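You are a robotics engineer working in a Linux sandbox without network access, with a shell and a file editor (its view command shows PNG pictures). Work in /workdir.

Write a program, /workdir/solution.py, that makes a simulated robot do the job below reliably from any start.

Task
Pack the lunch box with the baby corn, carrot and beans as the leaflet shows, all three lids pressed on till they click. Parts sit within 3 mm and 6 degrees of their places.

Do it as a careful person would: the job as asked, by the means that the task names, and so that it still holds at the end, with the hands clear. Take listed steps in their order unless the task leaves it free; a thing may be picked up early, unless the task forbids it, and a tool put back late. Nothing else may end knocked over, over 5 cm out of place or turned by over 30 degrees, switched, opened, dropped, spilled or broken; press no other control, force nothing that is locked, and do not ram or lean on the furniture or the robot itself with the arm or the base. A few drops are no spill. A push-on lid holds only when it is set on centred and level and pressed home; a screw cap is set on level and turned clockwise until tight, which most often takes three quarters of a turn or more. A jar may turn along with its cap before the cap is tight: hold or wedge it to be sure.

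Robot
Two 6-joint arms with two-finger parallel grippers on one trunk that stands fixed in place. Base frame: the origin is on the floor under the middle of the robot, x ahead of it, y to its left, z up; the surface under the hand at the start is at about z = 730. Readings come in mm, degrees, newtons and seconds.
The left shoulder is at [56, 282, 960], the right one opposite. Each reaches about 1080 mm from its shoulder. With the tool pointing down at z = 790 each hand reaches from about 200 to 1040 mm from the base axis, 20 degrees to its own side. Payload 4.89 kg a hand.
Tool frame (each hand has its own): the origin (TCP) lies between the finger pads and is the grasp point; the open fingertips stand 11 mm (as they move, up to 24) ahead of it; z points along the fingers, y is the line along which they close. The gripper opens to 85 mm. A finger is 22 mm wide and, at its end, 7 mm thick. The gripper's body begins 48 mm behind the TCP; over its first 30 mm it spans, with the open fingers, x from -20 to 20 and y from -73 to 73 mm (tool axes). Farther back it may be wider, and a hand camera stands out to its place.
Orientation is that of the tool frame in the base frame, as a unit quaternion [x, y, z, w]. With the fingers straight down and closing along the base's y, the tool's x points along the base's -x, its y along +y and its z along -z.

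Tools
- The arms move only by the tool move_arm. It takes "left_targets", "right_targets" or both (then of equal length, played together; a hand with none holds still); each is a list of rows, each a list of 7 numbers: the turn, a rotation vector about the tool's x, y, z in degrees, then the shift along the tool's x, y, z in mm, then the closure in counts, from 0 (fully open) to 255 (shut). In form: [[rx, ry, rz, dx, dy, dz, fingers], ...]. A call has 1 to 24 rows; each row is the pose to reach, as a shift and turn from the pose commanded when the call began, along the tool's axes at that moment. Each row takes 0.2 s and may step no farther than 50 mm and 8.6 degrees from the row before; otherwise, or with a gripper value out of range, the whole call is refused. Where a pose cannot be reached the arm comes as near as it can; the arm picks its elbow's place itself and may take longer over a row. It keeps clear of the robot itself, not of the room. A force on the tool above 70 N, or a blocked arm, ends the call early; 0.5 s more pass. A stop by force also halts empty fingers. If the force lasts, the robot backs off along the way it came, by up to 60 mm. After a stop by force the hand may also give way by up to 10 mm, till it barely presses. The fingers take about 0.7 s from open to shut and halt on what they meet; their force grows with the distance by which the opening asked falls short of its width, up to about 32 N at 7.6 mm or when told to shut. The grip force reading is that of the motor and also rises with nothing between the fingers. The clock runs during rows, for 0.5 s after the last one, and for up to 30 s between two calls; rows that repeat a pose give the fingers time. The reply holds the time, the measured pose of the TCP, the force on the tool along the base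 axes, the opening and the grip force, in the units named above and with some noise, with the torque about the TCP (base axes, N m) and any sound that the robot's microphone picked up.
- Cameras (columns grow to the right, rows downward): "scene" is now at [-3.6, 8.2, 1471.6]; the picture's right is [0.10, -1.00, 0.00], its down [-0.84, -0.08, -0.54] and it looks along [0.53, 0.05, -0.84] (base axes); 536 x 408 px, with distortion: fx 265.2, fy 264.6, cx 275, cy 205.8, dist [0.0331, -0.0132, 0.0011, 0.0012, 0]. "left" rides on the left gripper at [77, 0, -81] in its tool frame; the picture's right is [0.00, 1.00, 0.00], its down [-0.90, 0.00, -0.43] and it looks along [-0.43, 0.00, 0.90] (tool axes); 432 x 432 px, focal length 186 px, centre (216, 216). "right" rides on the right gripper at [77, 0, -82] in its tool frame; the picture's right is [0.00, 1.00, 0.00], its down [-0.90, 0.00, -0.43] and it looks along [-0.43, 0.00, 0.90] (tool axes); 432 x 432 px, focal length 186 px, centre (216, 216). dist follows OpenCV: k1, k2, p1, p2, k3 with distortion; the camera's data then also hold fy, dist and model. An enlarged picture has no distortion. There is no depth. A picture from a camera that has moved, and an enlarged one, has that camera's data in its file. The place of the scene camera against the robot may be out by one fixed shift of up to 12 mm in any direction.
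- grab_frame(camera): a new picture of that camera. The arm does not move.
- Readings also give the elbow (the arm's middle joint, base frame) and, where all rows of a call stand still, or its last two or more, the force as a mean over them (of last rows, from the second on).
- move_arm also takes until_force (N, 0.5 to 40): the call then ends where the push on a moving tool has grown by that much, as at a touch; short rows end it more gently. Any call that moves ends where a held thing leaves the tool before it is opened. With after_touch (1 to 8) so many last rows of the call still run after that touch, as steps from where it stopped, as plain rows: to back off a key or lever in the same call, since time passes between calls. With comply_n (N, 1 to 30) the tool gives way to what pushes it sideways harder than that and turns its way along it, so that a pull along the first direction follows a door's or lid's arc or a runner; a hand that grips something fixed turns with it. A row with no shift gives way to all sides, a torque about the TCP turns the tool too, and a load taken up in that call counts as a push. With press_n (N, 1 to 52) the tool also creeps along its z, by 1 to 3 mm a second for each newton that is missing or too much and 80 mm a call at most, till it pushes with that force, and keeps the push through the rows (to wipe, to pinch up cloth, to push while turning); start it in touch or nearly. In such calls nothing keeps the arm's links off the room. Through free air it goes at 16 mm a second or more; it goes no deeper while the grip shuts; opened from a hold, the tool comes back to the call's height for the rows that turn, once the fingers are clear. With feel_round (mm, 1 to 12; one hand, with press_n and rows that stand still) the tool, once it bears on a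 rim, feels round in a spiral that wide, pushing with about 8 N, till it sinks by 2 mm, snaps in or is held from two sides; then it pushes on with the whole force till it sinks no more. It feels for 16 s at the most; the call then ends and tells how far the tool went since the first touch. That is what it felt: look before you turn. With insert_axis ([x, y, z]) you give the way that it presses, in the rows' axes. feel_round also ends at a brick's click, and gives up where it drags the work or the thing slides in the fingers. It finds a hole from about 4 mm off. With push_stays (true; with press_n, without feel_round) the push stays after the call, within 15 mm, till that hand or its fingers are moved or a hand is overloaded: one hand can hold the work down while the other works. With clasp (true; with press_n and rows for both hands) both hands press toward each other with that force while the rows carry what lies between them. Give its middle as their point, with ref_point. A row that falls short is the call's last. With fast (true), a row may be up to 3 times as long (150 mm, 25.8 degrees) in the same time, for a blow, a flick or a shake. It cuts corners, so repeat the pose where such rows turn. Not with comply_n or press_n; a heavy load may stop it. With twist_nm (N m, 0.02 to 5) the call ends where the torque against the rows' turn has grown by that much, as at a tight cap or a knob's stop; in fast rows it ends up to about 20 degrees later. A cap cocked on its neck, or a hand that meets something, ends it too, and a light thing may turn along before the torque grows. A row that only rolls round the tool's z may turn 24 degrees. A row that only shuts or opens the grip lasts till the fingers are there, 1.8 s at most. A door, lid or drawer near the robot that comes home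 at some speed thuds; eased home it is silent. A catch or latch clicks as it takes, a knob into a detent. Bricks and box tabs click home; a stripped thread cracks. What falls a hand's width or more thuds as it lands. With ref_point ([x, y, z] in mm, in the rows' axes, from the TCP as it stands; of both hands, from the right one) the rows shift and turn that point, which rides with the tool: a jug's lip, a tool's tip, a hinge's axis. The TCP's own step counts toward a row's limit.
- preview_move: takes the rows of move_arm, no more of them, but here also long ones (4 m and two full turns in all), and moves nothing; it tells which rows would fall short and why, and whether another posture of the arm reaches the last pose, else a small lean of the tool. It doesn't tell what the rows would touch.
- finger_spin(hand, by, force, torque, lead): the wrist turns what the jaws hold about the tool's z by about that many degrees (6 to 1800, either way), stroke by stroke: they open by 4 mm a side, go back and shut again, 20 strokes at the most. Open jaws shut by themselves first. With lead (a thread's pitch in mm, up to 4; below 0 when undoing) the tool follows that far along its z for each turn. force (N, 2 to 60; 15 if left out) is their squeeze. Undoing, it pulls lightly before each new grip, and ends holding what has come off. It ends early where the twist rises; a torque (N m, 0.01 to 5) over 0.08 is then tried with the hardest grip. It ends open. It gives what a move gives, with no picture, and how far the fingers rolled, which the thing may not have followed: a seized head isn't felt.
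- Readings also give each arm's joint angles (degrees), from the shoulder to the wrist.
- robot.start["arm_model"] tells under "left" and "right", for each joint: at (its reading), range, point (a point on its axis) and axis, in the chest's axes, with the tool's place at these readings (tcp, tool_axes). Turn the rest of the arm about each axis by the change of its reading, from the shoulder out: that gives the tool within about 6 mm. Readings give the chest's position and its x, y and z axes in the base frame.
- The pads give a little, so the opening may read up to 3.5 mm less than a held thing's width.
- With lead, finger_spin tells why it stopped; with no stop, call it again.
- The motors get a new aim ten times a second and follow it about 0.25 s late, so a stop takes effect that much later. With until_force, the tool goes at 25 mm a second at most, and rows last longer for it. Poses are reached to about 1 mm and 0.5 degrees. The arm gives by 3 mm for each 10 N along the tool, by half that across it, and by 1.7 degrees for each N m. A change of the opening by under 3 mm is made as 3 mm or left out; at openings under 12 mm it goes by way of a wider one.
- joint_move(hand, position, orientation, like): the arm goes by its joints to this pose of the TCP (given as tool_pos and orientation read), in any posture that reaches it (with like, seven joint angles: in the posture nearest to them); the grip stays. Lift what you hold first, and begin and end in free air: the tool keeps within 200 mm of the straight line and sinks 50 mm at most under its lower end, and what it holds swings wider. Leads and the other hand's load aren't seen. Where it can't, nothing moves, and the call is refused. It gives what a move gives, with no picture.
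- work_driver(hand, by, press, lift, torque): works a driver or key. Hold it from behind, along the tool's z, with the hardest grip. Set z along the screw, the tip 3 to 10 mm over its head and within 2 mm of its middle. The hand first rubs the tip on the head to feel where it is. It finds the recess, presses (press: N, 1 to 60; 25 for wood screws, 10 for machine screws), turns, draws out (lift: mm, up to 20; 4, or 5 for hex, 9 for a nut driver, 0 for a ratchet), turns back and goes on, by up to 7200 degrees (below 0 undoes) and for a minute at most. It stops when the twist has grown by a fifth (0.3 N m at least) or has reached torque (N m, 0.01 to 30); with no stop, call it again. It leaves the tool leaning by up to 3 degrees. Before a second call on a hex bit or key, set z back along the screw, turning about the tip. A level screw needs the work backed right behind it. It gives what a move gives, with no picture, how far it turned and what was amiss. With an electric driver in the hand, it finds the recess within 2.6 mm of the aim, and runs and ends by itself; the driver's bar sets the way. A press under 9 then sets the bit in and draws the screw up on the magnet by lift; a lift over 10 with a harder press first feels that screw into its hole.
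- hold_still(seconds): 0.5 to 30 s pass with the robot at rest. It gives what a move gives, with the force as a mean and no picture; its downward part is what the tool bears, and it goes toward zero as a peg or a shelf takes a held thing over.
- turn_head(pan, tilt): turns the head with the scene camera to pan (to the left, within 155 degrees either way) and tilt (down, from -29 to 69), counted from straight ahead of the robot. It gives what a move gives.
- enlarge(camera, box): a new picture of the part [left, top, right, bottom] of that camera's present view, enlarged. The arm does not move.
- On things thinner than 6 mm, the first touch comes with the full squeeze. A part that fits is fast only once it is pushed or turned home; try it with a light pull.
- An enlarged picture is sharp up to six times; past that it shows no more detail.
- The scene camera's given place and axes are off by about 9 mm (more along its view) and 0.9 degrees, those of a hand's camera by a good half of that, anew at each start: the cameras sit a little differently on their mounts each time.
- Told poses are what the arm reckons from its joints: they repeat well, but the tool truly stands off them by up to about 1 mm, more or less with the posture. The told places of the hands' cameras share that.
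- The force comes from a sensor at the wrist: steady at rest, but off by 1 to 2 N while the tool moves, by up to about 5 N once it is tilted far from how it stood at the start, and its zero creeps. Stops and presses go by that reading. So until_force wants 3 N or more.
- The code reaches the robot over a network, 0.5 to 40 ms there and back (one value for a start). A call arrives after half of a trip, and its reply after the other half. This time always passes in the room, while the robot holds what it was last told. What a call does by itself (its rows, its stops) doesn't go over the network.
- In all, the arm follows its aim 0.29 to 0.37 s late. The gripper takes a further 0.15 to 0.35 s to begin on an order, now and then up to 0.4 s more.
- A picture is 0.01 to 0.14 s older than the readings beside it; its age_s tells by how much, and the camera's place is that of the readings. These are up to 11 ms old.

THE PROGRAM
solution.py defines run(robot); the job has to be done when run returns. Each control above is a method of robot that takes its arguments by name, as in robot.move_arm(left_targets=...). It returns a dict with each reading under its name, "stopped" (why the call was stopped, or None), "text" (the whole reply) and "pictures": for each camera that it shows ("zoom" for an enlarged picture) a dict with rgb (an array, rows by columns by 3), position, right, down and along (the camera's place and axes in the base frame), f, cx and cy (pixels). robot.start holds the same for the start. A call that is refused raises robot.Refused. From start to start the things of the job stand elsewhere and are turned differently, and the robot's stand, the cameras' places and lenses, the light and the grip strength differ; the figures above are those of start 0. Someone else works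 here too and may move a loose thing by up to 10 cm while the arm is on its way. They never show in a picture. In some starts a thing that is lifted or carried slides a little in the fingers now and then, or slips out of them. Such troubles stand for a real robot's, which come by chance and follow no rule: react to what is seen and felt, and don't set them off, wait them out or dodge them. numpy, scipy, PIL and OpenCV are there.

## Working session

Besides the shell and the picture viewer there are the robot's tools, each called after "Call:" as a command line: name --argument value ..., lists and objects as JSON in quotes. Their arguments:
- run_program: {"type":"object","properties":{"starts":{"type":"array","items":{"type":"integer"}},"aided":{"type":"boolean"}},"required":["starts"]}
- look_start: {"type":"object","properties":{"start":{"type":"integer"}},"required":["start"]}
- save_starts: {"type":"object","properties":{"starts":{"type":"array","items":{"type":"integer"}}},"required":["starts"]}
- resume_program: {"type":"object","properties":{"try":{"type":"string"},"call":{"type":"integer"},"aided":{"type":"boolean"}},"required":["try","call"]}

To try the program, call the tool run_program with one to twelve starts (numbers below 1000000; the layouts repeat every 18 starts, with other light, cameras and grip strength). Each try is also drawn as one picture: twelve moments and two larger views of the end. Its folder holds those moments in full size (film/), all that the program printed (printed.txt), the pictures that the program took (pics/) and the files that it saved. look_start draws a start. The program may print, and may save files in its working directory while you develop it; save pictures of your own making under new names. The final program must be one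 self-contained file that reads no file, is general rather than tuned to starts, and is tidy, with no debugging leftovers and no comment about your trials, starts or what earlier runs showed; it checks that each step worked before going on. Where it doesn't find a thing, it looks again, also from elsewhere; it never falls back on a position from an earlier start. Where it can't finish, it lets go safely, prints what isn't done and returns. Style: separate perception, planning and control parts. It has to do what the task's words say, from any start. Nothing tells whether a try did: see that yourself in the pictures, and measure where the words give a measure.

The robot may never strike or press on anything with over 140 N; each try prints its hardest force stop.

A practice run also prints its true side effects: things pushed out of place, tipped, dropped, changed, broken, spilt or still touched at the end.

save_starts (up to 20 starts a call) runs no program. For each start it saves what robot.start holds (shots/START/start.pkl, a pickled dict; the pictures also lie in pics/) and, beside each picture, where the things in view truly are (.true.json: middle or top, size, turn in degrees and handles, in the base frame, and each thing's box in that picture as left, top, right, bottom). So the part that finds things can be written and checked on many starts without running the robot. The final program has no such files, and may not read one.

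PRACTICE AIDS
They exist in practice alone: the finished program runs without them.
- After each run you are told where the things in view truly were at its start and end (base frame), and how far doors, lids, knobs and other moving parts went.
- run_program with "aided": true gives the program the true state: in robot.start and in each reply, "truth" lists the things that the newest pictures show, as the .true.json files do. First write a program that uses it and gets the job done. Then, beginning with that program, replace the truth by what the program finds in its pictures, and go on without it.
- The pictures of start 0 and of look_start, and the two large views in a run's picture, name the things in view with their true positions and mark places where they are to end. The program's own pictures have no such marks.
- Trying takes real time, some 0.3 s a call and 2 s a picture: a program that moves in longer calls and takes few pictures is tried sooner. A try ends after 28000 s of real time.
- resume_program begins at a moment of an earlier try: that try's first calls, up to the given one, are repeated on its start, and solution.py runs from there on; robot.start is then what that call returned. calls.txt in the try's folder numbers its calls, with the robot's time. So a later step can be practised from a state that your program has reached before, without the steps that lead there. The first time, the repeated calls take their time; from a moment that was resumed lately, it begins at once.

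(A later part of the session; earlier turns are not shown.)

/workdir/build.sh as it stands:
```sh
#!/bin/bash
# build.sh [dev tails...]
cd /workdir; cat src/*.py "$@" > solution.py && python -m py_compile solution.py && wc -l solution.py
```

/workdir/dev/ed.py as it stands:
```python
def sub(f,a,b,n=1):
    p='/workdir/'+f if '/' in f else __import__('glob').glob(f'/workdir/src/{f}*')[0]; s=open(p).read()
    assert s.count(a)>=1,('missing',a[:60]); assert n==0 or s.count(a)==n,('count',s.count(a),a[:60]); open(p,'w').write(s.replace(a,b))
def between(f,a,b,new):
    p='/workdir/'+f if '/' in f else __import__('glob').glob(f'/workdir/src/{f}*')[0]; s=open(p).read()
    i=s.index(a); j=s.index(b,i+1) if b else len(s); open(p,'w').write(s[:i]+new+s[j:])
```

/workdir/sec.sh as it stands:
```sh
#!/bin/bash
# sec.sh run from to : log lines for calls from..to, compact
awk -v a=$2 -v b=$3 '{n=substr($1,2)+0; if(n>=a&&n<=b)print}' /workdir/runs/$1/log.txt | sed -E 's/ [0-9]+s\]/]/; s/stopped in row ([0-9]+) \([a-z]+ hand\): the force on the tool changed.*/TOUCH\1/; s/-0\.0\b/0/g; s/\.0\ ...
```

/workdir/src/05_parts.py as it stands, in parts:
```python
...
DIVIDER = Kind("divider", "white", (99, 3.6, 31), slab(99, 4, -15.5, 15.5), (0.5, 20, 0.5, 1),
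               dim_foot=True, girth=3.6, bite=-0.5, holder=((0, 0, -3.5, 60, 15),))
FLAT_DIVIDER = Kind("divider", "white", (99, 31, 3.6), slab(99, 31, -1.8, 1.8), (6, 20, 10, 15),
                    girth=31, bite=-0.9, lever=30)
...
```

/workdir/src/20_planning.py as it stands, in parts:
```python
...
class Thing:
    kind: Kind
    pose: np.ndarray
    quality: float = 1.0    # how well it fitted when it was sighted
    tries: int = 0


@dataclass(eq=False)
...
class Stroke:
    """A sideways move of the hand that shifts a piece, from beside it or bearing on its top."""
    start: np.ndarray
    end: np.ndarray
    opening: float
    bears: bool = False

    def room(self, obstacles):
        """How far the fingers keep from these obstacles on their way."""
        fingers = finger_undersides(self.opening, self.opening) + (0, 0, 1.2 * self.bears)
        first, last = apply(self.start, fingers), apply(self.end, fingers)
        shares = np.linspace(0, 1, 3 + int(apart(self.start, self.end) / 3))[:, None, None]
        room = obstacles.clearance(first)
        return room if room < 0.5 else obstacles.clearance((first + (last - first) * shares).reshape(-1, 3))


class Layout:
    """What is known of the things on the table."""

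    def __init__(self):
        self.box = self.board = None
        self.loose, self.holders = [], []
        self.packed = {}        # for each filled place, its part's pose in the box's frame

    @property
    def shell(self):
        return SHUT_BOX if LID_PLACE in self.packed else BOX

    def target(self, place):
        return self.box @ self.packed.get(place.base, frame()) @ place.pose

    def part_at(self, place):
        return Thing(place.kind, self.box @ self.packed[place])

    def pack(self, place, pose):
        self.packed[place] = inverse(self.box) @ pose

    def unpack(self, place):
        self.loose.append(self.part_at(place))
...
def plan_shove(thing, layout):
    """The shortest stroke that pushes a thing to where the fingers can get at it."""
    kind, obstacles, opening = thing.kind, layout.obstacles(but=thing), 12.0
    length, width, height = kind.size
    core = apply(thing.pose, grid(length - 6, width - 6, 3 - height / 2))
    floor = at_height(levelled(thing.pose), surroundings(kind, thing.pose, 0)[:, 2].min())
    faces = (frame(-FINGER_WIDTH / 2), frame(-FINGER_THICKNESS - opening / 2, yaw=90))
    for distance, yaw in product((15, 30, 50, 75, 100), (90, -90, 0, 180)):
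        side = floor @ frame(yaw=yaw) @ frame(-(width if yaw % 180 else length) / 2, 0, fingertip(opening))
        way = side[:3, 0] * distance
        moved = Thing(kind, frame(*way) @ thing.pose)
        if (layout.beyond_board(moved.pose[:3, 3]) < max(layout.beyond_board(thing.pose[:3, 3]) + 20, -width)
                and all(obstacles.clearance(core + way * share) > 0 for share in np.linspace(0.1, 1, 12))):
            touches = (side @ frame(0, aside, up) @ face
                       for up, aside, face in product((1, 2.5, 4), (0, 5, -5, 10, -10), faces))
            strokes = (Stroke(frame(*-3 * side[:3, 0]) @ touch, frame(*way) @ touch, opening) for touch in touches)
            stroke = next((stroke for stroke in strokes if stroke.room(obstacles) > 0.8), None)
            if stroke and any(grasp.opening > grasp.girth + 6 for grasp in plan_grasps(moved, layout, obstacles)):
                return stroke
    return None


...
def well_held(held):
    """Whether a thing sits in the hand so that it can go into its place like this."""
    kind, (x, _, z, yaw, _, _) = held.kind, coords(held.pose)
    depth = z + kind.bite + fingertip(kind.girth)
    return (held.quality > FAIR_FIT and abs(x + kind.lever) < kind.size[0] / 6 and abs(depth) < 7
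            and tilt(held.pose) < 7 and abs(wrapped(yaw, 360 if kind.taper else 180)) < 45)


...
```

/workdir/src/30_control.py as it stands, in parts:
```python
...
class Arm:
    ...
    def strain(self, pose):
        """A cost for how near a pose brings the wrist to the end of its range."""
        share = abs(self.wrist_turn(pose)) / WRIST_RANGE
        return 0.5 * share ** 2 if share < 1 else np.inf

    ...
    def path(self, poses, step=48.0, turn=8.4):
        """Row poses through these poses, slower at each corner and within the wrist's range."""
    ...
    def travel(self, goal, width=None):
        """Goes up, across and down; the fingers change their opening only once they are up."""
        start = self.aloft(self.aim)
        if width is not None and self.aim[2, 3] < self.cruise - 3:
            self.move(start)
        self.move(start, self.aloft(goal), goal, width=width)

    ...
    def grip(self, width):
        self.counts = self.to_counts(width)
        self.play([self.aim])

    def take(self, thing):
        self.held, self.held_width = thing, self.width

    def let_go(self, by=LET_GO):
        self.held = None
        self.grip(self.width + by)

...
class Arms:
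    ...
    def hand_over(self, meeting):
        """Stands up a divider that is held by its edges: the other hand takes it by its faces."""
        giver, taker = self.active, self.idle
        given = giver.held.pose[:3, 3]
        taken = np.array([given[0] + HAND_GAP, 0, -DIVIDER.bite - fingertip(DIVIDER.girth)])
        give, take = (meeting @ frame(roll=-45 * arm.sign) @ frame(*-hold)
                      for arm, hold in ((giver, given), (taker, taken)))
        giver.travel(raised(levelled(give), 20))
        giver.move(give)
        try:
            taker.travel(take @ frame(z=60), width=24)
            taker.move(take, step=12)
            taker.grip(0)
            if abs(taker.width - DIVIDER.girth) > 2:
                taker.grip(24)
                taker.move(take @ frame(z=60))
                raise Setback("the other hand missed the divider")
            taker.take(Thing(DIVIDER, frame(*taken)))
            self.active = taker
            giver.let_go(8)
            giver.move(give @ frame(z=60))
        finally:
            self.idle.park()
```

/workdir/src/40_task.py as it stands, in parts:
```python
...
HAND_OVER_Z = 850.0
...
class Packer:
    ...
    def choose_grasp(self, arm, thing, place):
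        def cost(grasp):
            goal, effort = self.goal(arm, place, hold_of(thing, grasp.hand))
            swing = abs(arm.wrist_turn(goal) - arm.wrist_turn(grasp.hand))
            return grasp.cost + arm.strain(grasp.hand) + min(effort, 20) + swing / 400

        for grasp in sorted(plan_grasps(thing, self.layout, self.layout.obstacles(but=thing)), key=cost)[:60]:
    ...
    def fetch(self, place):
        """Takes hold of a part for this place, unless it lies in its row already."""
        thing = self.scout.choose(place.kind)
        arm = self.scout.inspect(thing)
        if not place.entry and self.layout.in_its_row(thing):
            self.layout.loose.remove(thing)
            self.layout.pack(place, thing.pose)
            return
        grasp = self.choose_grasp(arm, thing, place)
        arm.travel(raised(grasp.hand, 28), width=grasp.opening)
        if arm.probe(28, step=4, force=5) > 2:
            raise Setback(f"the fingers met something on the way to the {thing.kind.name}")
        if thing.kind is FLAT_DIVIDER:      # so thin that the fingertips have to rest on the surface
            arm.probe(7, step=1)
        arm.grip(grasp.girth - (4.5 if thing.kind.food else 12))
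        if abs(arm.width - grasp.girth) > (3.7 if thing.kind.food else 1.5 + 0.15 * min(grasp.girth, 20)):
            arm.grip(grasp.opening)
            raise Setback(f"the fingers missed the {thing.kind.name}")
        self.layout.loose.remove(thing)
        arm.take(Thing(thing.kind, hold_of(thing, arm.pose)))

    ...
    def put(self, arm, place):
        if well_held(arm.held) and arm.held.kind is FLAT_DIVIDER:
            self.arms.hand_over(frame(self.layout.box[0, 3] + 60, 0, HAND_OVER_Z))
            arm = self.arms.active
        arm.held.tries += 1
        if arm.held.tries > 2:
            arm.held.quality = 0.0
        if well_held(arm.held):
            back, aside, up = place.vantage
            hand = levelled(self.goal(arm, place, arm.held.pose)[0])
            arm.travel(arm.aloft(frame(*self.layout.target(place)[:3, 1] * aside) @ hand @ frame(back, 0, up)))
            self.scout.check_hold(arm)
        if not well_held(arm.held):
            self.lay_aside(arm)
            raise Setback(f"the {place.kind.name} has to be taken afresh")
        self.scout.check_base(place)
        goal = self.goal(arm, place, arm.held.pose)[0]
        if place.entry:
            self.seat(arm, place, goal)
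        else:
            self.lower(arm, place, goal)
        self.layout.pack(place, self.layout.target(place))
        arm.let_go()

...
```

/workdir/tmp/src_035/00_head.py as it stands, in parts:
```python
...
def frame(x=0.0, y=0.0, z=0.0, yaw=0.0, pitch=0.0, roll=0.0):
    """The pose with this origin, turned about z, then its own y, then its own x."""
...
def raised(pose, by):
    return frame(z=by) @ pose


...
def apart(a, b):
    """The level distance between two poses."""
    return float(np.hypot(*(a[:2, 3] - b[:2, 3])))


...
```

Call:
run_program --starts '[0,1,2,3,4,5,6,7,8,9]' --aided true

```text
start 0: the program ran to its end; ended at 548 s after 494 calls; force stops 0; side effects: none; picture: runs/043_start0/film.png
truly, at the start (base frame, mm): divider middle [597.0, 55.0, 757.0], turned 0.0 degrees; divider middle [597.0, -95.0, 757.0], turned 0.0 degrees; baby corn cob middle [404.0, 251.0, 749.0], turned -67.0 degrees; carrot baton middle [475.0, 290.0, 748.0], turned 63.0 degrees; trimmed bean middle [585.0, 401.0, 735.0], turned 0.0 degrees; baby corn cob middle [542.0, 195.0, 749.0], turned 171.0 degrees; carrot baton middle [361.0, 390.0, 745.0], turned 76.0 degrees; trimmed bean middle [360.0, 41.0, 747.0], turned -57.0 degrees; baby corn cob middle [672.0, 286.0, 749.0], turned 27.0 degrees; carrot baton middle [367.0, -61.0, 748.0], turned -82.0 degrees; trimmed bean middle [455.0, 382.0, 747.0], turned -128.0 degrees; sauce pot middle [319.0, -265.0, 748.0], turned -138.0 degrees; short chopstick middle [365.0, -295.0, 754.0], turned -90.0 degrees; short chopstick middle [405.0, -295.0, 754.0], turned -90.0 degrees; sauce pot lid middle [449.0, -344.0, 748.0], turned 179.0 degrees; lunch box lid middle [646.0, -342.0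, 752.0], turned 7.0 degrees
truly, at the end (base frame, mm): divider middle [473.0, -30.0, 761.0], turned 90.0 degrees; divider middle [472.0, 20.0, 761.0], turned -89.0 degrees; baby corn cob middle [472.0, 35.0, 753.0], turned 2.0 degrees; carrot baton middle [475.0, 290.0, 748.0], turned 63.0 degrees; trimmed bean middle [585.0, 401.0, 735.0], turned 0.0 degrees; baby corn cob middle [473.0, 67.0, 753.0], turned -1.0 degrees; carrot baton middle [361.0, 391.0, 745.0], turned 76.0 degrees; trimmed bean middle [360.0, 41.0, 747.0], turned -58.0 degrees; baby corn cob middle [472.0, 51.0, 753.0], turned 1.0 degrees; carrot baton middle [367.0, -61.0, 748.0], turned -82.0 degrees; trimmed bean middle [455.0, 383.0, 746.0], turned -128.0 degrees; sauce pot middle [319.0, -265.0, 748.0], turned -138.0 degrees; short chopstick middle [365.0, -295.0, 754.0], turned -90.0 degrees; short chopstick middle [405.0, -295.0, 754.0], turned -90.0 degrees; sauce pot lid middle [449.0, -344.0, 748.0], turned 179.0 degrees; lunch box lid middle [646.0, -342.0, 752.0], turned 7.0 degrees
DROP 0.58
117 dropped
157 the fingers met something on the way to the divider
174 the fingers met something on the way to the divider
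191 the fingers met something on the way to the divider
208 the fingers met something on the way to the divider
DROP 0.73
269 dropped
301 the divider has to be taken afresh
351 the baby corn has to be taken afresh
494 The lunch box is packed and all three lids clicked.

start 1: the program ran to its end; ended at 207 s after 292 calls; force stops 0; side effects: none; picture: runs/043_start1/film.png
truly, at the start (base frame, mm): divider middle [647.0, 5.0, 757.0], turned 0.0 degrees; divider middle [647.0, -145.0, 757.0], turned 0.0 degrees; baby corn cob middle [727.0, 203.0, 748.0], turned -138.0 degrees; carrot baton middle [733.0, 304.0, 745.0], turned 133.0 degrees; trimmed bean middle [435.0, 232.0, 747.0], turned 112.0 degrees; baby corn cob middle [723.0, -33.0, 749.0], turned 54.0 degrees; carrot baton middle [410.0, 42.0, 748.0], turned -40.0 degrees; trimmed bean middle [366.0, 197.0, 735.0], turned -104.0 degrees; baby corn cob middle [627.0, 147.0, 749.0], turned 69.0 degrees; carrot baton middle [400.0, -96.0, 748.0], turned 44.0 degrees; trimmed bean middle [583.0, 347.0, 743.0], turned -105.0 degrees; sauce pot middle [707.0, -190.0, 753.0], turned 43.0 degrees; short chopstick middle [415.0, -345.0, 754.0], turned -90.0 degrees; short chopstick middle [455.0, -345.0, 754.0], turned -90.0 degrees; sauce pot lid middle [503.0, -320.0, 748.0], turned -90.0 degrees; lunch box lid middle [663.0, -345.0, 752.0], turned -90.0 degrees
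truly, at the end (base frame, mm): divider middle [546.0, -71.0, 748.0], turned -30.0 degrees; divider middle [647.0, -145.0, 757.0], turned 0.0 degrees; baby corn cob middle [727.0, 203.0, 748.0], turned -138.0 degrees; carrot baton middle [733.0, 304.0, 745.0], turned 133.0 degrees; trimmed bean middle [435.0, 232.0, 747.0], turned 112.0 degrees; baby corn cob middle [723.0, -33.0, 749.0], turned 54.0 degrees; carrot baton middle [410.0, 42.0, 748.0], turned -40.0 degrees; trimmed bean middle [366.0, 197.0, 735.0], turned -104.0 degrees; baby corn cob middle [627.0, 147.0, 749.0], turned 69.0 degrees; carrot baton middle [400.0, -96.0, 748.0], turned 44.0 degrees; trimmed bean middle [583.0, 347.0, 743.0], turned -105.0 degrees; sauce pot middle [707.0, -190.0, 753.0], turned 43.0 degrees; short chopstick middle [415.0, -345.0, 754.0], turned -90.0 degrees; short chopstick middle [455.0, -345.0, 754.0], turned -90.0 degrees; sauce pot lid middle [503.0, -320.0, 748.0], turned -90.0 degrees; lunch box lid middle [663.0, -345.0, 752.0], turned -90.0 degrees
DROP 0.77
93 dropped
107 the fingers could not get at the divider
121 the fingers could not get at the divider
135 the fingers could not get at the divider
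149 the fingers could not get at the divider
163 the fingers could not get at the divider
177 the fingers could not get at the divider
191 the fingers could not get at the divider
205 the fingers could not get at the divider
219 the fingers could not get at the divider
233 the fingers could not get at the divider
247 the fingers could not get at the divider
261 the fingers could not get at the divider
275 the fingers could not get at the divider
289 Giving up: the fingers could not get at the divider
292 Not done: divider, divider, baby corn, baby corn, baby corn

start 2: the program ran to its end; ended at 522 s after 403 calls; force stops 0; side effects: none; picture: runs/043_start2/film.png
truly, at the start (base frame, mm): divider middle [597.0, -45.0, 757.0], turned 0.0 degrees; divider middle [597.0, -195.0, 757.0], turned 0.0 degrees; baby corn cob middle [642.0, 231.0, 749.0], turned 56.0 degrees; carrot baton middle [632.0, 125.0, 748.0], turned -70.0 degrees; trimmed bean middle [440.0, 259.0, 747.0], turned 2.0 degrees; baby corn cob middle [551.0, 137.0, 749.0], turned -149.0 degrees; carrot baton middle [534.0, 285.0, 747.0], turned -111.0 degrees; trimmed bean middle [377.0, 207.0, 747.0], turned 12.0 degrees; baby corn cob middle [697.0, 7.0, 737.0], turned 79.0 degrees; carrot baton middle [343.0, -81.0, 748.0], turned -68.0 degrees; trimmed bean middle [434.0, 148.0, 747.0], turned -35.0 degrees; sauce pot middle [339.0, -217.0, 753.0], turned 109.0 degrees; short chopstick middle [365.0, -395.0, 754.0], turned -90.0 degrees; short chopstick middle [405.0, -395.0, 754.0], turned -90.0 degrees; sauce pot lid middle [453.0, -370.0, 748.0], turned -90.0 degrees; lunch box lid middle [613.0, -395.0, 752.0], turned -90.0 degrees
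truly, at the end (base frame, mm): divider middle [473.0, -130.0, 761.0], turned 90.0 degrees; divider middle [473.0, -80.0, 761.0], turned 90.0 degrees; baby corn cob middle [474.0, -49.0, 753.0], turned -1.0 degrees; carrot baton middle [632.0, 125.0, 748.0], turned -70.0 degrees; trimmed bean middle [440.0, 259.0, 747.0], turned 2.0 degrees; baby corn cob middle [474.0, -33.0, 753.0], turned -1.0 degrees; carrot baton middle [534.0, 285.0, 747.0], turned -111.0 degrees; trimmed bean middle [377.0, 207.0, 747.0], turned 12.0 degrees; baby corn cob middle [474.0, -65.0, 753.0], turned 0.0 degrees; carrot baton middle [343.0, -81.0, 748.0], turned -67.0 degrees; trimmed bean middle [434.0, 148.0, 747.0], turned -35.0 degrees; sauce pot middle [339.0, -217.0, 753.0], turned 109.0 degrees; short chopstick middle [365.0, -395.0, 754.0], turned -90.0 degrees; short chopstick middle [405.0, -395.0, 754.0], turned -90.0 degrees; sauce pot lid middle [453.0, -370.0, 748.0], turned -90.0 degrees; lunch box lid middle [613.0, -395.0, 752.0], turned -90.0 degrees
DROP 0.16
89 dropped
117 the fingers could not get at the divider
TURN 15
183 row 1 (right): the held thing left the tool
225 the divider has to be taken afresh
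403 The lunch box is packed and all three lids clicked.

start 3: the program ran to its end; ended at 460 s after 366 calls; force stops 0; side effects: none; picture: runs/043_start3/film.png
truly, at the start (base frame, mm): divider middle [747.0, 105.0, 757.0], turned 0.0 degrees; divider middle [747.0, -45.0, 757.0], turned 0.0 degrees; baby corn cob middle [735.0, 405.0, 749.0], turned -122.0 degrees; carrot baton middle [541.0, 232.0, 748.0], turned -103.0 degrees; trimmed bean middle [512.0, 310.0, 747.0], turned 32.0 degrees; baby corn cob middle [843.0, 415.0, 743.0], turned 39.0 degrees; carrot baton middle [776.0, 311.0, 748.0], turned -144.0 degrees; trimmed bean middle [522.0, 415.0, 747.0], turned 156.0 degrees; baby corn cob middle [646.0, 176.0, 749.0], turned -144.0 degrees; carrot baton middle [487.0, 92.0, 748.0], turned 89.0 degrees; trimmed bean middle [608.0, 445.0, 744.0], turned 102.0 degrees; sauce pot middle [490.0, 4.0, 753.0], turned 0.0 degrees; short chopstick middle [515.0, -245.0, 754.0], turned -90.0 degrees; short chopstick middle [555.0, -245.0, 754.0], turned -90.0 degrees; sauce pot lid middle [603.0, -220.0, 748.0], turned -90.0 degrees; lunch box lid middle [792.0, -319.0, 752.0], turned 68.0 degrees
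truly, at the end (base frame, mm): divider middle [622.0, 70.0, 761.0], turned 90.0 degrees; divider middle [622.0, 20.0, 761.0], turned -90.0 degrees; baby corn cob middle [623.0, 85.0, 753.0], turned 1.0 degrees; carrot baton middle [541.0, 232.0, 748.0], turned -103.0 degrees; trimmed bean middle [512.0, 310.0, 747.0], turned 32.0 degrees; baby corn cob middle [623.0, 117.0, 753.0], turned -1.0 degrees; carrot baton middle [776.0, 311.0, 748.0], turned -144.0 degrees; trimmed bean middle [522.0, 415.0, 747.0], turned 156.0 degrees; baby corn cob middle [623.0, 101.0, 753.0], turned 0.0 degrees; carrot baton middle [487.0, 92.0, 748.0], turned 89.0 degrees; trimmed bean middle [608.0, 445.0, 744.0], turned 102.0 degrees; sauce pot middle [490.0, 4.0, 753.0], turned 0.0 degrees; short chopstick middle [515.0, -245.0, 754.0], turned -90.0 degrees; short chopstick middle [555.0, -245.0, 754.0], turned -90.0 degrees; sauce pot lid middle [603.0, -220.0, 748.0], turned -90.0 degrees; lunch box lid middle [792.0, -319.0, 752.0], turned 68.0 degrees
TURN 15
91 row 5 (left): the held thing left the tool
DROP 0.33
145 dropped
182 the fingers could not get at the divider
338 the baby corn has to be taken afresh
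366 The lunch box is packed and all three lids clicked.

start 4: the program ran to its end; ended at 453 s after 371 calls; force stops 0; side effects: none; picture: runs/043_start4/film.png
truly, at the start (base frame, mm): divider middle [547.0, 55.0, 757.0], turned 0.0 degrees; divider middle [547.0, -95.0, 757.0], turned 0.0 degrees; baby corn cob middle [537.0, 362.0, 749.0], turned 106.0 degrees; carrot baton middle [604.0, 278.0, 748.0], turned -98.0 degrees; trimmed bean middle [430.0, 394.0, 744.0], turned 96.0 degrees; baby corn cob middle [352.0, 213.0, 749.0], turned 59.0 degrees; carrot baton middle [553.0, 199.0, 748.0], turned -118.0 degrees; trimmed bean middle [630.0, 381.0, 735.0], turned -88.0 degrees; baby corn cob middle [289.0, -46.0, 749.0], turned 82.0 degrees; carrot baton middle [636.0, 135.0, 744.0], turned -116.0 degrees; trimmed bean middle [331.0, 349.0, 747.0], turned -29.0 degrees; sauce pot middle [329.0, -138.0, 753.0], turned -84.0 degrees; short chopstick middle [315.0, -295.0, 754.0], turned -90.0 degrees; short chopstick middle [355.0, -295.0, 754.0], turned -90.0 degrees; sauce pot lid middle [403.0, -270.0, 748.0], turned -90.0 degrees; lunch box lid middle [588.0, -378.0, 752.0], turned -113.0 degrees
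truly, at the end (base frame, mm): divider middle [422.0, -30.0, 761.0], turned -90.0 degrees; divider middle [423.0, 20.0, 761.0], turned -90.0 degrees; baby corn cob middle [423.0, 67.0, 753.0], turned -1.0 degrees; carrot baton middle [604.0, 278.0, 748.0], turned -98.0 degrees; trimmed bean middle [430.0, 394.0, 744.0], turned 96.0 degrees; baby corn cob middle [422.0, 51.0, 753.0], turned -1.0 degrees; carrot baton middle [553.0, 199.0, 748.0], turned -118.0 degrees; trimmed bean middle [630.0, 381.0, 735.0], turned -88.0 degrees; baby corn cob middle [423.0, 35.0, 753.0], turned 1.0 degrees; carrot baton middle [636.0, 135.0, 743.0], turned -115.0 degrees; trimmed bean middle [331.0, 349.0, 747.0], turned -29.0 degrees; sauce pot middle [329.0, -138.0, 753.0], turned -84.0 degrees; short chopstick middle [315.0, -295.0, 754.0], turned -90.0 degrees; short chopstick middle [355.0, -295.0, 754.0], turned -90.0 degrees; sauce pot lid middle [403.0, -270.0, 748.0], turned -90.0 degrees; lunch box lid middle [588.0, -378.0, 752.0], turned -113.0 degrees
DROP 0.28
104 dropped
126 the fingers could not get at the divider
DROP 0.15
182 dropped
209 the fingers could not get at the divider
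371 The lunch box is packed and all three lids clicked.

start 5: the program ran to its end; ended at 314 s after 438 calls; force stops 0; side effects: none; picture: runs/043_start5/film.png
truly, at the start (base frame, mm): divider middle [747.0, 55.0, 757.0], turned 0.0 degrees; divider middle [747.0, -95.0, 757.0], turned 0.0 degrees; baby corn cob middle [809.0, 243.0, 749.0], turned 85.0 degrees; carrot baton middle [756.0, 395.0, 745.0], turned -112.0 degrees; trimmed bean middle [748.0, 237.0, 747.0], turned -121.0 degrees; baby corn cob middle [512.0, 390.0, 737.0], turned 4.0 degrees; carrot baton middle [652.0, 369.0, 748.0], turned -46.0 degrees; trimmed bean middle [602.0, 141.0, 747.0], turned -169.0 degrees; baby corn cob middle [523.0, 282.0, 749.0], turned 81.0 degrees; carrot baton middle [476.0, 73.0, 745.0], turned -72.0 degrees; trimmed bean middle [794.0, -17.0, 747.0], turned -45.0 degrees; sauce pot middle [513.0, -115.0, 753.0], turned -47.0 degrees; short chopstick middle [515.0, -295.0, 754.0], turned -90.0 degrees; short chopstick middle [555.0, -295.0, 754.0], turned -90.0 degrees; sauce pot lid middle [603.0, -270.0, 748.0], turned -90.0 degrees; lunch box lid middle [765.0, -341.0, 752.0], turned -83.0 degrees
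truly, at the end (base frame, mm): divider middle [622.0, 20.0, 761.0], turned 90.0 degrees; divider middle [641.0, -52.0, 771.0], turned 0.0 degrees; baby corn cob middle [809.0, 243.0, 749.0], turned 85.0 degrees; carrot baton middle [756.0, 395.0, 745.0], turned -112.0 degrees; trimmed bean middle [748.0, 237.0, 747.0], turned -121.0 degrees; baby corn cob middle [512.0, 390.0, 737.0], turned 4.0 degrees; carrot baton middle [652.0, 369.0, 748.0], turned -46.0 degrees; trimmed bean middle [602.0, 141.0, 747.0], turned -169.0 degrees; baby corn cob middle [523.0, 282.0, 749.0], turned 81.0 degrees; carrot baton middle [476.0, 73.0, 745.0], turned -72.0 degrees; trimmed bean middle [794.0, -17.0, 747.0], turned -45.0 degrees; sauce pot middle [513.0, -115.0, 753.0], turned -47.0 degrees; short chopstick middle [515.0, -295.0, 754.0], turned -90.0 degrees; short chopstick middle [555.0, -295.0, 754.0], turned -90.0 degrees; sauce pot lid middle [603.0, -270.0, 748.0], turned -90.0 degrees; lunch box lid middle [765.0, -341.0, 752.0], turned -83.0 degrees
DROP 0.47
90 dropped
157 the divider has to be taken afresh
DROP 0.78
218 dropped
253 the fingers could not get at the divider
267 the fingers could not get at the divider
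281 the fingers could not get at the divider
295 the fingers could not get at the divider
309 the fingers could not get at the divider
323 the fingers could not get at the divider
337 the fingers could not get at the divider
351 the fingers could not get at the divider
365 the fingers could not get at the divider
379 the fingers could not get at the divider
393 the fingers could not get at the divider
407 the fingers could not get at the divider
421 the fingers could not get at the divider
435 Giving up: the fingers could not get at the divider
438 Not done: divider, baby corn, baby corn, baby corn

start 6: the program ran to its end; ended at 774 s after 678 calls; force stops 0; side effects: none; picture: runs/043_start6/film.png
truly, at the start (base frame, mm): divider middle [597.0, 5.0, 757.0], turned 0.0 degrees; divider middle [597.0, -145.0, 757.0], turned 0.0 degrees; baby corn cob middle [701.0, 161.0, 737.0], turned -124.0 degrees; carrot baton middle [411.0, 107.0, 748.0], turned 86.0 degrees; trimmed bean middle [346.0, 159.0, 747.0], turned -44.0 degrees; baby corn cob middle [656.0, -100.0, 749.0], turned 73.0 degrees; carrot baton middle [497.0, 332.0, 748.0], turned 103.0 degrees; trimmed bean middle [601.0, 325.0, 747.0], turned -17.0 degrees; baby corn cob middle [647.0, 24.0, 749.0], turned 123.0 degrees; carrot baton middle [480.0, 111.0, 748.0], turned 82.0 degrees; trimmed bean middle [320.0, 28.0, 735.0], turned 86.0 degrees; sauce pot middle [372.0, -165.0, 753.0], turned 88.0 degrees; short chopstick middle [365.0, -345.0, 754.0], turned -90.0 degrees; short chopstick middle [405.0, -345.0, 754.0], turned -90.0 degrees; sauce pot lid middle [453.0, -320.0, 748.0], turned -90.0 degrees; lunch box lid middle [600.0, -397.0, 752.0], turned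 85.0 degrees
truly, at the end (base frame, mm): divider middle [474.0, -79.0, 761.0], turned -89.0 degrees; divider middle [472.0, -29.0, 761.0], turned -89.0 degrees; baby corn cob middle [474.0, -13.0, 753.0], turned 3.0 degrees; carrot baton middle [411.0, 107.0, 748.0], turned 86.0 degrees; trimmed bean middle [346.0, 159.0, 747.0], turned -44.0 degrees; baby corn cob middle [472.0, 2.0, 753.0], turned 1.0 degrees; carrot baton middle [497.0, 333.0, 747.0], turned 103.0 degrees; trimmed bean middle [601.0, 325.0, 747.0], turned -17.0 degrees; baby corn cob middle [473.0, 18.0, 753.0], turned -1.0 degrees; carrot baton middle [480.0, 111.0, 748.0], turned 83.0 degrees; trimmed bean middle [320.0, 28.0, 735.0], turned 86.0 degrees; sauce pot middle [372.0, -165.0, 753.0], turned 88.0 degrees; short chopstick middle [365.0, -345.0, 754.0], turned -90.0 degrees; short chopstick middle [405.0, -345.0, 754.0], turned -90.0 degrees; sauce pot lid middle [453.0, -320.0, 748.0], turned -90.0 degrees; lunch box lid middle [600.0, -397.0, 752.0], turned 85.0 degrees
DROP 0.38
89 dropped
126 the fingers could not get at the divider
185 the fingers could not get at the divider
226 the fingers could not get at the divider
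314 the fingers could not get at the divider
364 the fingers could not get at the divider
460 the fingers could not get at the divider
DROP 0.19
496 dropped
599 the baby corn has to be taken afresh
678 The lunch box is packed and all three lids clicked.

start 7: the program ran to its end; ended at 508 s after 403 calls; force stops 0; side effects: none; picture: runs/043_start7/film.png
truly, at the start (base frame, mm): divider middle [547.0, 55.0, 757.0], turned 0.0 degrees; divider middle [547.0, -95.0, 757.0], turned 0.0 degrees; baby corn cob middle [309.0, 147.0, 749.0], turned -160.0 degrees; carrot baton middle [444.0, 358.0, 748.0], turned 99.0 degrees; trimmed bean middle [548.0, 196.0, 747.0], turned -170.0 degrees; baby corn cob middle [604.0, 18.0, 749.0], turned -134.0 degrees; carrot baton middle [633.0, 378.0, 736.0], turned 131.0 degrees; trimmed bean middle [509.0, 356.0, 747.0], turned -35.0 degrees; baby corn cob middle [586.0, 146.0, 749.0], turned -3.0 degrees; carrot baton middle [288.0, -8.0, 748.0], turned -83.0 degrees; trimmed bean middle [304.0, 410.0, 735.0], turned -151.0 degrees; sauce pot middle [285.0, -134.0, 753.0], turned 53.0 degrees; short chopstick middle [315.0, -295.0, 754.0], turned -90.0 degrees; short chopstick middle [355.0, -295.0, 754.0], turned -90.0 degrees; sauce pot lid middle [403.0, -270.0, 748.0], turned -90.0 degrees; lunch box lid middle [563.0, -295.0, 752.0], turned -90.0 degrees
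truly, at the end (base frame, mm): divider middle [425.0, -31.0, 761.0], turned -90.0 degrees; divider middle [424.0, 20.0, 761.0], turned -90.0 degrees; baby corn cob middle [424.0, 67.0, 753.0], turned -1.0 degrees; carrot baton middle [444.0, 358.0, 748.0], turned 99.0 degrees; trimmed bean middle [548.0, 196.0, 747.0], turned -170.0 degrees; baby corn cob middle [424.0, 51.0, 753.0], turned 0.0 degrees; carrot baton middle [633.0, 378.0, 736.0], turned 131.0 degrees; trimmed bean middle [509.0, 356.0, 747.0], turned -35.0 degrees; baby corn cob middle [425.0, 35.0, 753.0], turned 2.0 degrees; carrot baton middle [288.0, -8.0, 748.0], turned -83.0 degrees; trimmed bean middle [304.0, 410.0, 735.0], turned -151.0 degrees; sauce pot middle [285.0, -134.0, 753.0], turned 53.0 degrees; short chopstick middle [315.0, -295.0, 754.0], turned -90.0 degrees; short chopstick middle [355.0, -295.0, 754.0], turned -90.0 degrees; sauce pot lid middle [403.0, -270.0, 748.0], turned -90.0 degrees; lunch box lid middle [563.0, -295.0, 752.0], turned -90.0 degrees
DROP 0.34
87 dropped
106 the fingers could not get at the divider
DROP 0.79
161 row 12 (left): the held thing left the tool
188 the fingers met something on the way to the divider
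219 the divider has to be taken afresh
403 The lunch box is packed and all three lids clicked.

start 8: the program ran to its end; ended at 572 s after 407 calls; force stops 0; side effects: none; picture: runs/043_start8/film.png
truly, at the start (base frame, mm): divider middle [697.0, 55.0, 757.0], turned 0.0 degrees; divider middle [697.0, -95.0, 757.0], turned 0.0 degrees; baby corn cob middle [724.0, 414.0, 737.0], turned 160.0 degrees; carrot baton middle [446.0, 363.0, 748.0], turned 16.0 degrees; trimmed bean middle [624.0, 337.0, 747.0], turned -79.0 degrees; baby corn cob middle [677.0, 235.0, 749.0], turned 152.0 degrees; carrot baton middle [780.0, 283.0, 746.0], turned 169.0 degrees; trimmed bean middle [536.0, 206.0, 747.0], turned 13.0 degrees; baby corn cob middle [477.0, 280.0, 749.0], turned 16.0 degrees; carrot baton middle [668.0, 25.0, 748.0], turned -85.0 degrees; trimmed bean middle [449.0, 77.0, 747.0], turned -37.0 degrees; sauce pot middle [436.0, -46.0, 753.0], turned -180.0 degrees; short chopstick middle [465.0, -295.0, 754.0], turned -90.0 degrees; short chopstick middle [505.0, -295.0, 754.0], turned -90.0 degrees; sauce pot lid middle [553.0, -270.0, 748.0], turned -90.0 degrees; lunch box lid middle [713.0, -295.0, 752.0], turned -90.0 degrees
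truly, at the end (base frame, mm): divider middle [571.0, 19.0, 761.0], turned 90.0 degrees; divider middle [571.0, -32.0, 761.0], turned 90.0 degrees; baby corn cob middle [571.0, 49.0, 753.0], turned 0.0 degrees; carrot baton middle [446.0, 363.0, 748.0], turned 16.0 degrees; trimmed bean middle [624.0, 337.0, 747.0], turned -79.0 degrees; baby corn cob middle [571.0, 66.0, 753.0], turned -1.0 degrees; carrot baton middle [781.0, 283.0, 746.0], turned 169.0 degrees; trimmed bean middle [536.0, 206.0, 747.0], turned 13.0 degrees; baby corn cob middle [571.0, 34.0, 753.0], turned 1.0 degrees; carrot baton middle [667.0, 24.0, 748.0], turned -85.0 degrees; trimmed bean middle [449.0, 77.0, 747.0], turned -37.0 degrees; sauce pot middle [436.0, -46.0, 753.0], turned -180.0 degrees; short chopstick middle [465.0, -295.0, 754.0], turned -90.0 degrees; short chopstick middle [505.0, -295.0, 754.0], turned -90.0 degrees; sauce pot lid middle [553.0, -270.0, 748.0], turned -90.0 degrees; lunch box lid middle [713.0, -295.0, 752.0], turned -90.0 degrees
DROP 0.53
91 dropped
119 the other missed the divider
129 the other missed the divider
139 the other missed the divider
149 the other missed the divider
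159 the other missed the divider
169 the other missed the divider
172 row 8 (left): the held thing left the tool
DROP 0.49
238 dropped
407 The lunch box is packed and all three lids clicked.

start 9: the program ran to its end; ended at 1315 s after 2246 calls; force stops 0; side effects: none; picture: runs/043_start9/film.png
truly, at the start (base frame, mm): divider middle [597.0, 155.0, 757.0], turned 0.0 degrees; divider middle [597.0, 5.0, 757.0], turned 0.0 degrees; baby corn cob middle [681.0, 401.0, 746.0], turned -22.0 degrees; carrot baton middle [632.0, 311.0, 748.0], turned -136.0 degrees; trimmed bean middle [314.0, 352.0, 735.0], turned -70.0 degrees; baby corn cob middle [451.0, 263.0, 749.0], turned 159.0 degrees; carrot baton middle [680.0, 142.0, 746.0], turned 10.0 degrees; trimmed bean middle [409.0, 522.0, 735.0], turned -3.0 degrees; baby corn cob middle [627.0, 22.0, 749.0], turned -98.0 degrees; carrot baton middle [458.0, 363.0, 748.0], turned -11.0 degrees; trimmed bean middle [390.0, -34.0, 747.0], turned -87.0 degrees; sauce pot middle [453.0, -85.0, 753.0], turned -90.0 degrees; short chopstick middle [365.0, -195.0, 754.0], turned -90.0 degrees; short chopstick middle [405.0, -195.0, 754.0], turned -90.0 degrees; sauce pot lid middle [453.0, -170.0, 748.0], turned -90.0 degrees; lunch box lid middle [613.0, -195.0, 752.0], turned -90.0 degrees
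truly, at the end (base frame, mm): divider middle [499.0, 153.0, 774.0], turned 0.0 degrees; divider middle [473.0, 119.0, 761.0], turned 90.0 degrees; baby corn cob middle [681.0, 401.0, 746.0], turned -22.0 degrees; carrot baton middle [632.0, 311.0, 748.0], turned -136.0 degrees; trimmed bean middle [314.0, 352.0, 735.0], turned -70.0 degrees; baby corn cob middle [451.0, 263.0, 749.0], turned 159.0 degrees; carrot baton middle [681.0, 142.0, 746.0], turned 10.0 degrees; trimmed bean middle [409.0, 522.0, 735.0], turned -3.0 degrees; baby corn cob middle [627.0, 22.0, 749.0], turned -98.0 degrees; carrot baton middle [458.0, 363.0, 748.0], turned -11.0 degrees; trimmed bean middle [390.0, -34.0, 747.0], turned -87.0 degrees; sauce pot middle [453.0, -85.0, 753.0], turned -90.0 degrees; short chopstick middle [365.0, -195.0, 754.0], turned -90.0 degrees; short chopstick middle [405.0, -195.0, 754.0], turned -90.0 degrees; sauce pot lid middle [453.0, -170.0, 748.0], turned -90.0 degrees; lunch box lid middle [613.0, -195.0, 752.0], turned -90.0 degrees
DROP 0.86
82 dropped
182 the fingers missed the divider
328 the divider is not where it was
478 the divider is not where it was
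615 the divider is not where it was
774 the divider is not where it was
926 the divider is not where it was
1034 the divider is not where it was
1185 the divider is not where it was
1340 the divider is not where it was
1490 the divider is not where it was
1636 the divider is not where it was
1793 the divider is not where it was
1938 the divider is not where it was
2093 the divider is not where it was
2243 Giving up: the divider is not where it was
2246 Not done: divider, baby corn, baby corn, baby corn
```

```bash
cd /workdir; ./sec.sh 043_start8 104 121 190 | grep -v identify; echo; ./sec.sh 043_start0 150 158 190 | grep -v identify;  ./sec.sh 043_start0 220 228 190 | grep -v identify; echo; grep -E "PRINT|GRASP divider|^\[[0-9]+ [0-9]+s\] fit #[0-9]+ fetch/inspect divider|choose_grasp/sweep [0-9]{2}" runs/043_start6/log.txt | cut -c1-170 | head -24
```

```text
[104] l inspect/travel 6 [687,67,844.8,-69.9,0,-0.2] F [-0.2,-0.2,0.2] T [0.03,-0.04,0] w 85.3 0.1 
[105] fit #148 inspect divider [685.8,66.8,754.8,108.5,6.8,-15.1] d [0.4,0.8,1.7,-0.8,2.2,-0.9] q 0.96 ERR [0.8,-0.2,0.8] 0 71
[105] recognise #149 inspect divider [685.8,66.8,754.9,108.4,6.7,-14.6] d [0.5,1.2,1.4,-1.4,6.7,-14.6] q 0.95 ERR [0.8,-0.2,0.9] 0 71
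[106] GRASP divider [685.8,66.8,754.8,108.5,6.8,-15.1] hold [-30.5,0,-18,0,0,0] 43 -6.5
[107] l travel 24 [676.1,97.2,844.9,105.8,6.9,0.1] F [0.8,-0.8,0.7] T [0.15,0.1,-0.02] w 43.2 0.2 
[108] l travel 5 [675.7,97.7,796.9,108.3,7,0.1] F [0.2,-1.3,0.2] T [0.19,0.03,0.02] w 43.2 0 
[109] l probe 7 [675.6,97.9,768.4,108.3,7,0.1] F [0.3,-0.8,0.5] T [0.13,0.03,0.03] w 43.2 0.1 
[110] l probe 7 [675.7,97.6,765.5,108.3,6.9,0] F [0.7,-0.7,2] T [0.15,0.09,-0.01] w 43.2 0.1 TOUCH7
[111] l grip 1 [675.3,97.5,767.1,108.3,6.9,0.1] F [-1.2,-1.1,3.7] T [0.17,0.04,-0.02] w 29.5 30.4 
[112] l hand_over/travel 20 [664.4,11.2,881.2,0.1,0,-0.1] F [0,-0.3,0.5] T [0.03,-0.01,-0.01] w 29.5 30.2 
[113] l hand_over 8 [664.6,11.8,861.3,0,-0.3,-44.9] F [0.8,-1.5,-0.2] T [0.13,0.08,-0.08] w 29.5 31 
[114] r hand_over/travel 12 [623.5,-58.6,909.4,0,0.1,45] F [0.8,2.8,1.6] T [-0.45,0.1,0.11] w 24.1 0 
[115] r hand_over 8 [624,-16.5,866.9,0,0,45] F [1.8,3.4,2.9] T [-0.62,0.21,0.2] w 24.1 0.2 
[116] r hand_over/grip 1 [623.9,-16.3,867.4,0.1,0,44.5] F [0.8,4.3,4.5] T [-0.87,0.08,0.23] w 7.2 33.6 
[117] r hand_over/grip 1 [623.9,-16.6,866.9,0.1,0,45] F [1.7,3.4,2.3] T [-0.58,0.2,0.19] w 24.1 0.1 
[118] r hand_over 4 [623.9,-59,909.4,0.1,0,45] F [1.7,3.7,1.5] T [-0.53,0.21,0.18] w 24.1 0.1 
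[119] r hand_over/park/travel 12 [480.5,-439.8,1030.3,-0.2,0.2,0] F [0.4,-0.1,-0.2] T [0.03,0.05,-0.02] w 24.1 0 
[119] PRINT Trying again: the other hand missed the divider
[120] l recover 3 [664.3,11.5,861.4,0,-0.3,-44.9] F [0.2,-2,-0.2] T [0.17,0.01,-0.04] w 29.5 30.7 
[121] l recover 2 [664.3,11.5,861.4,0,-0.3,-44.9] F [0.2,-1.7,0] T [0.17,0.01,-0.04] w 29.5 30.6 
[121] ===== divider [0,40,-2.5,0]

[153] r inspect/travel 7 [634.6,-15.8,861.2,7.1,-0.1,0.2] F [-0.5,0,1.3] T [0.01,-0.06,0] w 84.8 0 
[154] fit #220 inspect divider [552.8,-8.5,771.2,-171.5,-32.9,-4.5] d [3.4,1.6,4.6,0.9,-2.7,3.9] q 1 ERR [0.8,-0.5,0.2] 0 86
[154] recognise #221 inspect divider [552.8,-8.5,771.2,-171.5,-32.9,-4.5] d [0.7,2.2,5.4,1.5,-32.9,-4.5] q 1 ERR [0.8,-0.5,0.2] 0 86
[155] GRASP divider [552.8,-8.5,771.2,-171.5,-32.9,-4.5] hold [-30.7,0,-21,-180,0,0] 43 -6.5
[156] r travel 10 [589.5,-3.2,800.2,8.4,33,0] F [3,-1.1,0.1] T [0.13,0.39,-0.1] w 43.2 0.1 
[157] r probe 7 [588.6,-2.8,775.1,8.5,33,0.1] F [1.7,-0.4,0.4] T [0.07,0.37,-0.01] w 43.2 0.3 TOUCH7
[157] PRINT Trying again: the fingers met something on the way to the divider
[158] r recover 3 [589,-2.7,775.2,8.6,32.9,0] F [0.4,-1.4,0.9] T [0.14,0.36,-0.02] w 43.2 0.1 
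[221] r inspect/travel 5 [555.4,-9.4,858.7,4.9,0.2,0.2] F [0.1,0.5,0.8] T [-0.06,0.02,-0.01] w 85.2 0.1 
[222] fit #248 inspect divider [553.2,-8.4,771.1,8.3,32.7,4.2] d [-1,1.3,-3,2.7,6.5,3.2] q 1 ERR [0.2,-0.4,0.1] 0 86
[222] recognise #249 inspect divider [553.2,-8.4,771.1,8.3,32.7,4.2] d [-2.3,1.3,-2.3,3.2,32.7,4.2] q 1 ERR [0.2,-0.4,0.1] 0 86
[223] GRASP divider [553.2,-8.4,771.1,8.3,32.7,4.2] hold [-24.6,0,-21.1,0,0,0] 43 -5.8
[224] r travel 10 [585.2,-3.8,803.2,8.3,32.6,0] F [3.1,-0.3,0.2] T [0.01,0.41,-0.01] w 43.2 0 
[225] r probe 7 [584.8,-3.7,775.8,8.3,32.6,0] F [3.7,-0.8,0.2] T [0.11,0.47,-0.04] w 43.2 0.1 
[226] r probe 7 [584.9,-3.8,769.3,8.4,32.5,0.1] F [2.7,-1,1.4] T [0.13,0.41,-0.03] w 43.2 0.4 
[227] r grip 1 [584.2,-2.6,769.9,8.6,32.5,0.2] F [-0.2,0.8,3.9] T [0.13,0.38,-0.05] w 30.8 32.3 
[228] r hand_over/travel 11 [560.2,-10.9,882.1,-0.1,-0.1,0] F [0.4,0.3,0.6] T [-0.02,0.06,-0.02] w 30.8 31.7 

[82 86s] fit #143 fetch/inspect divider [596.7, 5.2, 757.3, 90.1, -0.0, 0.3] d [-0.0, -0.1, -0.2, -0.0, -0.0, 0.3] q 0.81 ERR [-0.3, 0.2, 0.3] 0.0 0
[83 86s] GRASP divider [596.7, 5.2, 757.5, 90.1, -0.0, 0.0] hold [-0.0, 0.0, -23.7, -180.0, -0.0, 0.0] 15.6 -6.5
[89 98s] PRINT Trying again: dropped
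[117 108s] fit #161 fetch/inspect divider [545.5, -7.0, 744.6, 94.9, -0.5, 0.8] d [-0.3, -0.0, -0.0, -0.1, -0.0, 1.6] q 0.91 ERR [-0.5, 0.0, 0.6] -174.0 90
[124 127s]    l fetch/choose_grasp/sweep 24 [548.1, -39.7, 769.2, 5.0, -0.2, -0.2] F [0.0, -2.2, 4.1] T [-0.04, 0.0, 0.02] w 11.6 0.1 
[126 129s] PRINT Trying again: the fingers could not get at the divider
[142 142s] fit #169 fetch/inspect divider [597.2, -145.3, 757.5, 89.9, 0.0, 0.2] d [-0.1, 0.1, 0.0, -0.0, 0.0, 0.2] q 0.8 ERR [0.2, -0.3, 0.5] 0.0 0
[143 142s] GRASP divider [597.2, -145.3, 757.5, 89.9, -0.0, 0.0] hold [0.0, 0.0, -23.7, 0.0, -0.0, 0.0] 15.6 -6.5
[176 189s] fit #185 fetch/inspect divider [545.4, -3.9, 749.2, 94.9, -0.4, 15.3] d [0.2, 11.0, 7.4, 4.9, -4.4, -12.3] q 0.57 ERR [-0.6, 1.1, 5.2] -65.0 90
[182 208s]    l fetch/choose_grasp/sweep 24 [548.2, -37.7, 769.1, 5.3, -0.1, -0.3] F [0.0, -2.5, 3.9] T [-0.02, -0.12, 0.0] w 11.6 0.1 
[185 211s] PRINT Trying again: the fingers could not get at the divider
[212 233s] fit #244 fetch/inspect divider [546.1, -2.6, 747.4, 94.9, 0.4, 14.0] d [-0.1, 4.5, 1.9, 0.1, 0.4, -11.2] q 0.62 ERR [1.1, -0.6, 3.4] -65.0 90
[223 257s]    r fetch/choose_grasp/sweep 24 [551.4, -58.8, 769.7, 4.8, -0.2, 0.1] F [-0.3, -1.7, 2.9] T [0.09, -0.03, -0.01] w 12.5 0.1 stopped in row 9 (right hand): the
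[226 260s] PRINT Trying again: the fingers could not get at the divider
[304 310s] fit #431 fetch/inspect divider [544.8, -0.9, 745.9, 94.9, -0.1, 8.7] d [-0.1, 6.7, 2.3, 1.4, -1.2, -19.3] q 0.6 ERR [-0.2, 0.1, 1.9] -65.0 90
[312 329s]    l fetch/choose_grasp/sweep 14 [549.2, -48.6, 768.1, 4.8, 0.1, -0.1] F [-0.7, -1.9, 2.5] T [0.07, -0.15, 0.01] w 12.5 0.1 
[314 331s] PRINT Trying again: the fingers could not get at the divider
[353 367s] fit #540 fetch/inspect divider [545.3, 1.6, 749.6, 94.8, -0.0, 21.8] d [-2.6, 9.0, 7.0, 9.8, -8.6, -6.5] q 0.65 ERR [0.3, 0.6, 5.6] -65.0 90
[363 387s]    l fetch/choose_grasp/sweep 14 [548.8, -45.4, 768.6, 5.0, -0.1, -0.3] F [-0.4, -1.1, 2.0] T [-0.02, -0.19, 0.01] w 12.5 0.0 
[364 388s] PRINT Trying again: the fingers could not get at the divider
[447 440s] fit #732 fetch/inspect divider [544.7, 8.1, 746.5, 94.8, 0.2, 8.4] d [-0.1, 7.7, 2.8, 0.2, 0.2, -19.6] q 0.58 ERR [0.7, -0.9, 2.5] -65.0 90
[457 462s]    r fetch/choose_grasp/sweep 14 [547.9, -39.4, 767.0, 4.7, -0.2, -0.0] F [0.3, -0.2, -0.5] T [0.04, 0.03, 0.01] w 12.5 0.0 
[460 465s] PRINT Trying again: the fingers could not get at the divider
[487 486s] fit #790 fetch/inspect divider [542.6, 24.4, 745.0, 94.9, -0.7, -0.2] d [-0.1, -0.0, 0.1, 0.1, -0.7, 0.9] q 0.76 ERR [-0.4, 0.4, 1.0] -65.0 90
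```

```bash
cd /workdir/dev && cat > /tmp/e4.py <<'EOF'
import sys; sys.path.insert(0,'/workdir/dev')
from ed import *
sub('30','''            if abs(taker.width - DIVIDER.girth) > 2:
''','''            if not DIVIDER.girth - 2 < taker.width < 15:
''')
sub('30','''            taker.take(Thing(DIVIDER, frame(*taken)))
            self.active = taker
            giver.let_go(8)
''','''            giver.let_go(8)
            taker.grip(0)
            taker.take(Thing(DIVIDER, frame(*taken)))
            self.active = taker
''')
sub('40','''        if well_held(arm.held) and arm.held.kind is FLAT_DIVIDER:
            self.arms.hand_over(frame(self.layout.box[0, 3] + 60, 0, HAND_OVER_Z))
            arm = self.arms.active
        arm.held.tries += 1
        if arm.held.tries > 2:
            arm.held.quality = 0.0
''','''        arm.held.tries += 1
        if arm.held.tries > 2:
            arm.held.quality = 0.0
        if well_held(arm.held) and arm.held.kind is FLAT_DIVIDER:
            self.arms.hand_over(frame(self.layout.box[0, 3] + 60, 0, HAND_OVER_Z))
            arm = self.arms.active
''')
sub('20','''            strokes = (Stroke(frame(*-3 * side[:3, 0]) @ touch, frame(*way) @ touch, opening) for touch in touches)
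''','''            strokes = (Stroke(frame(*-3 * side[:3, 0]) @ touch, frame(*way) @ touch, opening, bears=kind.thin)
                       for touch in touches)
''')
sub('20','''    """A sideways move of the hand that shifts a piece, from beside it or bearing on its top."""''','''    """A sideways move of the hand that shifts a piece; the fingertips may bear on what is under them."""''')
sub('40','''        if thing.kind is FLAT_DIVIDER:      # so thin that the fingertips have to rest on the surface
''','''        if thing.kind.thin:
''')
sub('05','''    @property
    def postures(self):''','''    @property
    def thin(self):
        """Whether the fingertips ride over it unless they rest on the surface."""
        return self.size[2] < 5

    @property
    def postures(self):''')
sub('20','''    tries: int = 0
''','''    tries: int = 0
    grasps: tuple = ()      # those that were tried on it
''')
sub('40','''            return grasp.cost + arm.strain(grasp.hand) + min(effort, 20) + swing / 400
''','''            failures = sum(apart(grasp.hand, tried.hand) < 4 for tried in thing.grasps)
            return grasp.cost + arm.strain(grasp.hand) + min(effort, 20) + swing / 400 + 2 * failures
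''')
sub('40','''        arm.travel(raised(grasp.hand, 28), width=grasp.opening)
''','''        thing.grasps += (grasp,)
        arm.travel(raised(grasp.hand, 28), width=grasp.opening)
''')
EOF
python /tmp/e4.py; cd ..; ./build.sh dev/logtail.py; rm -rf tmp/src_044; cp -r src tmp/src_044; df -h . | tail -1
```

```text
1841 solution.py
/dev/vda        252G   12G   70G  15% /
```

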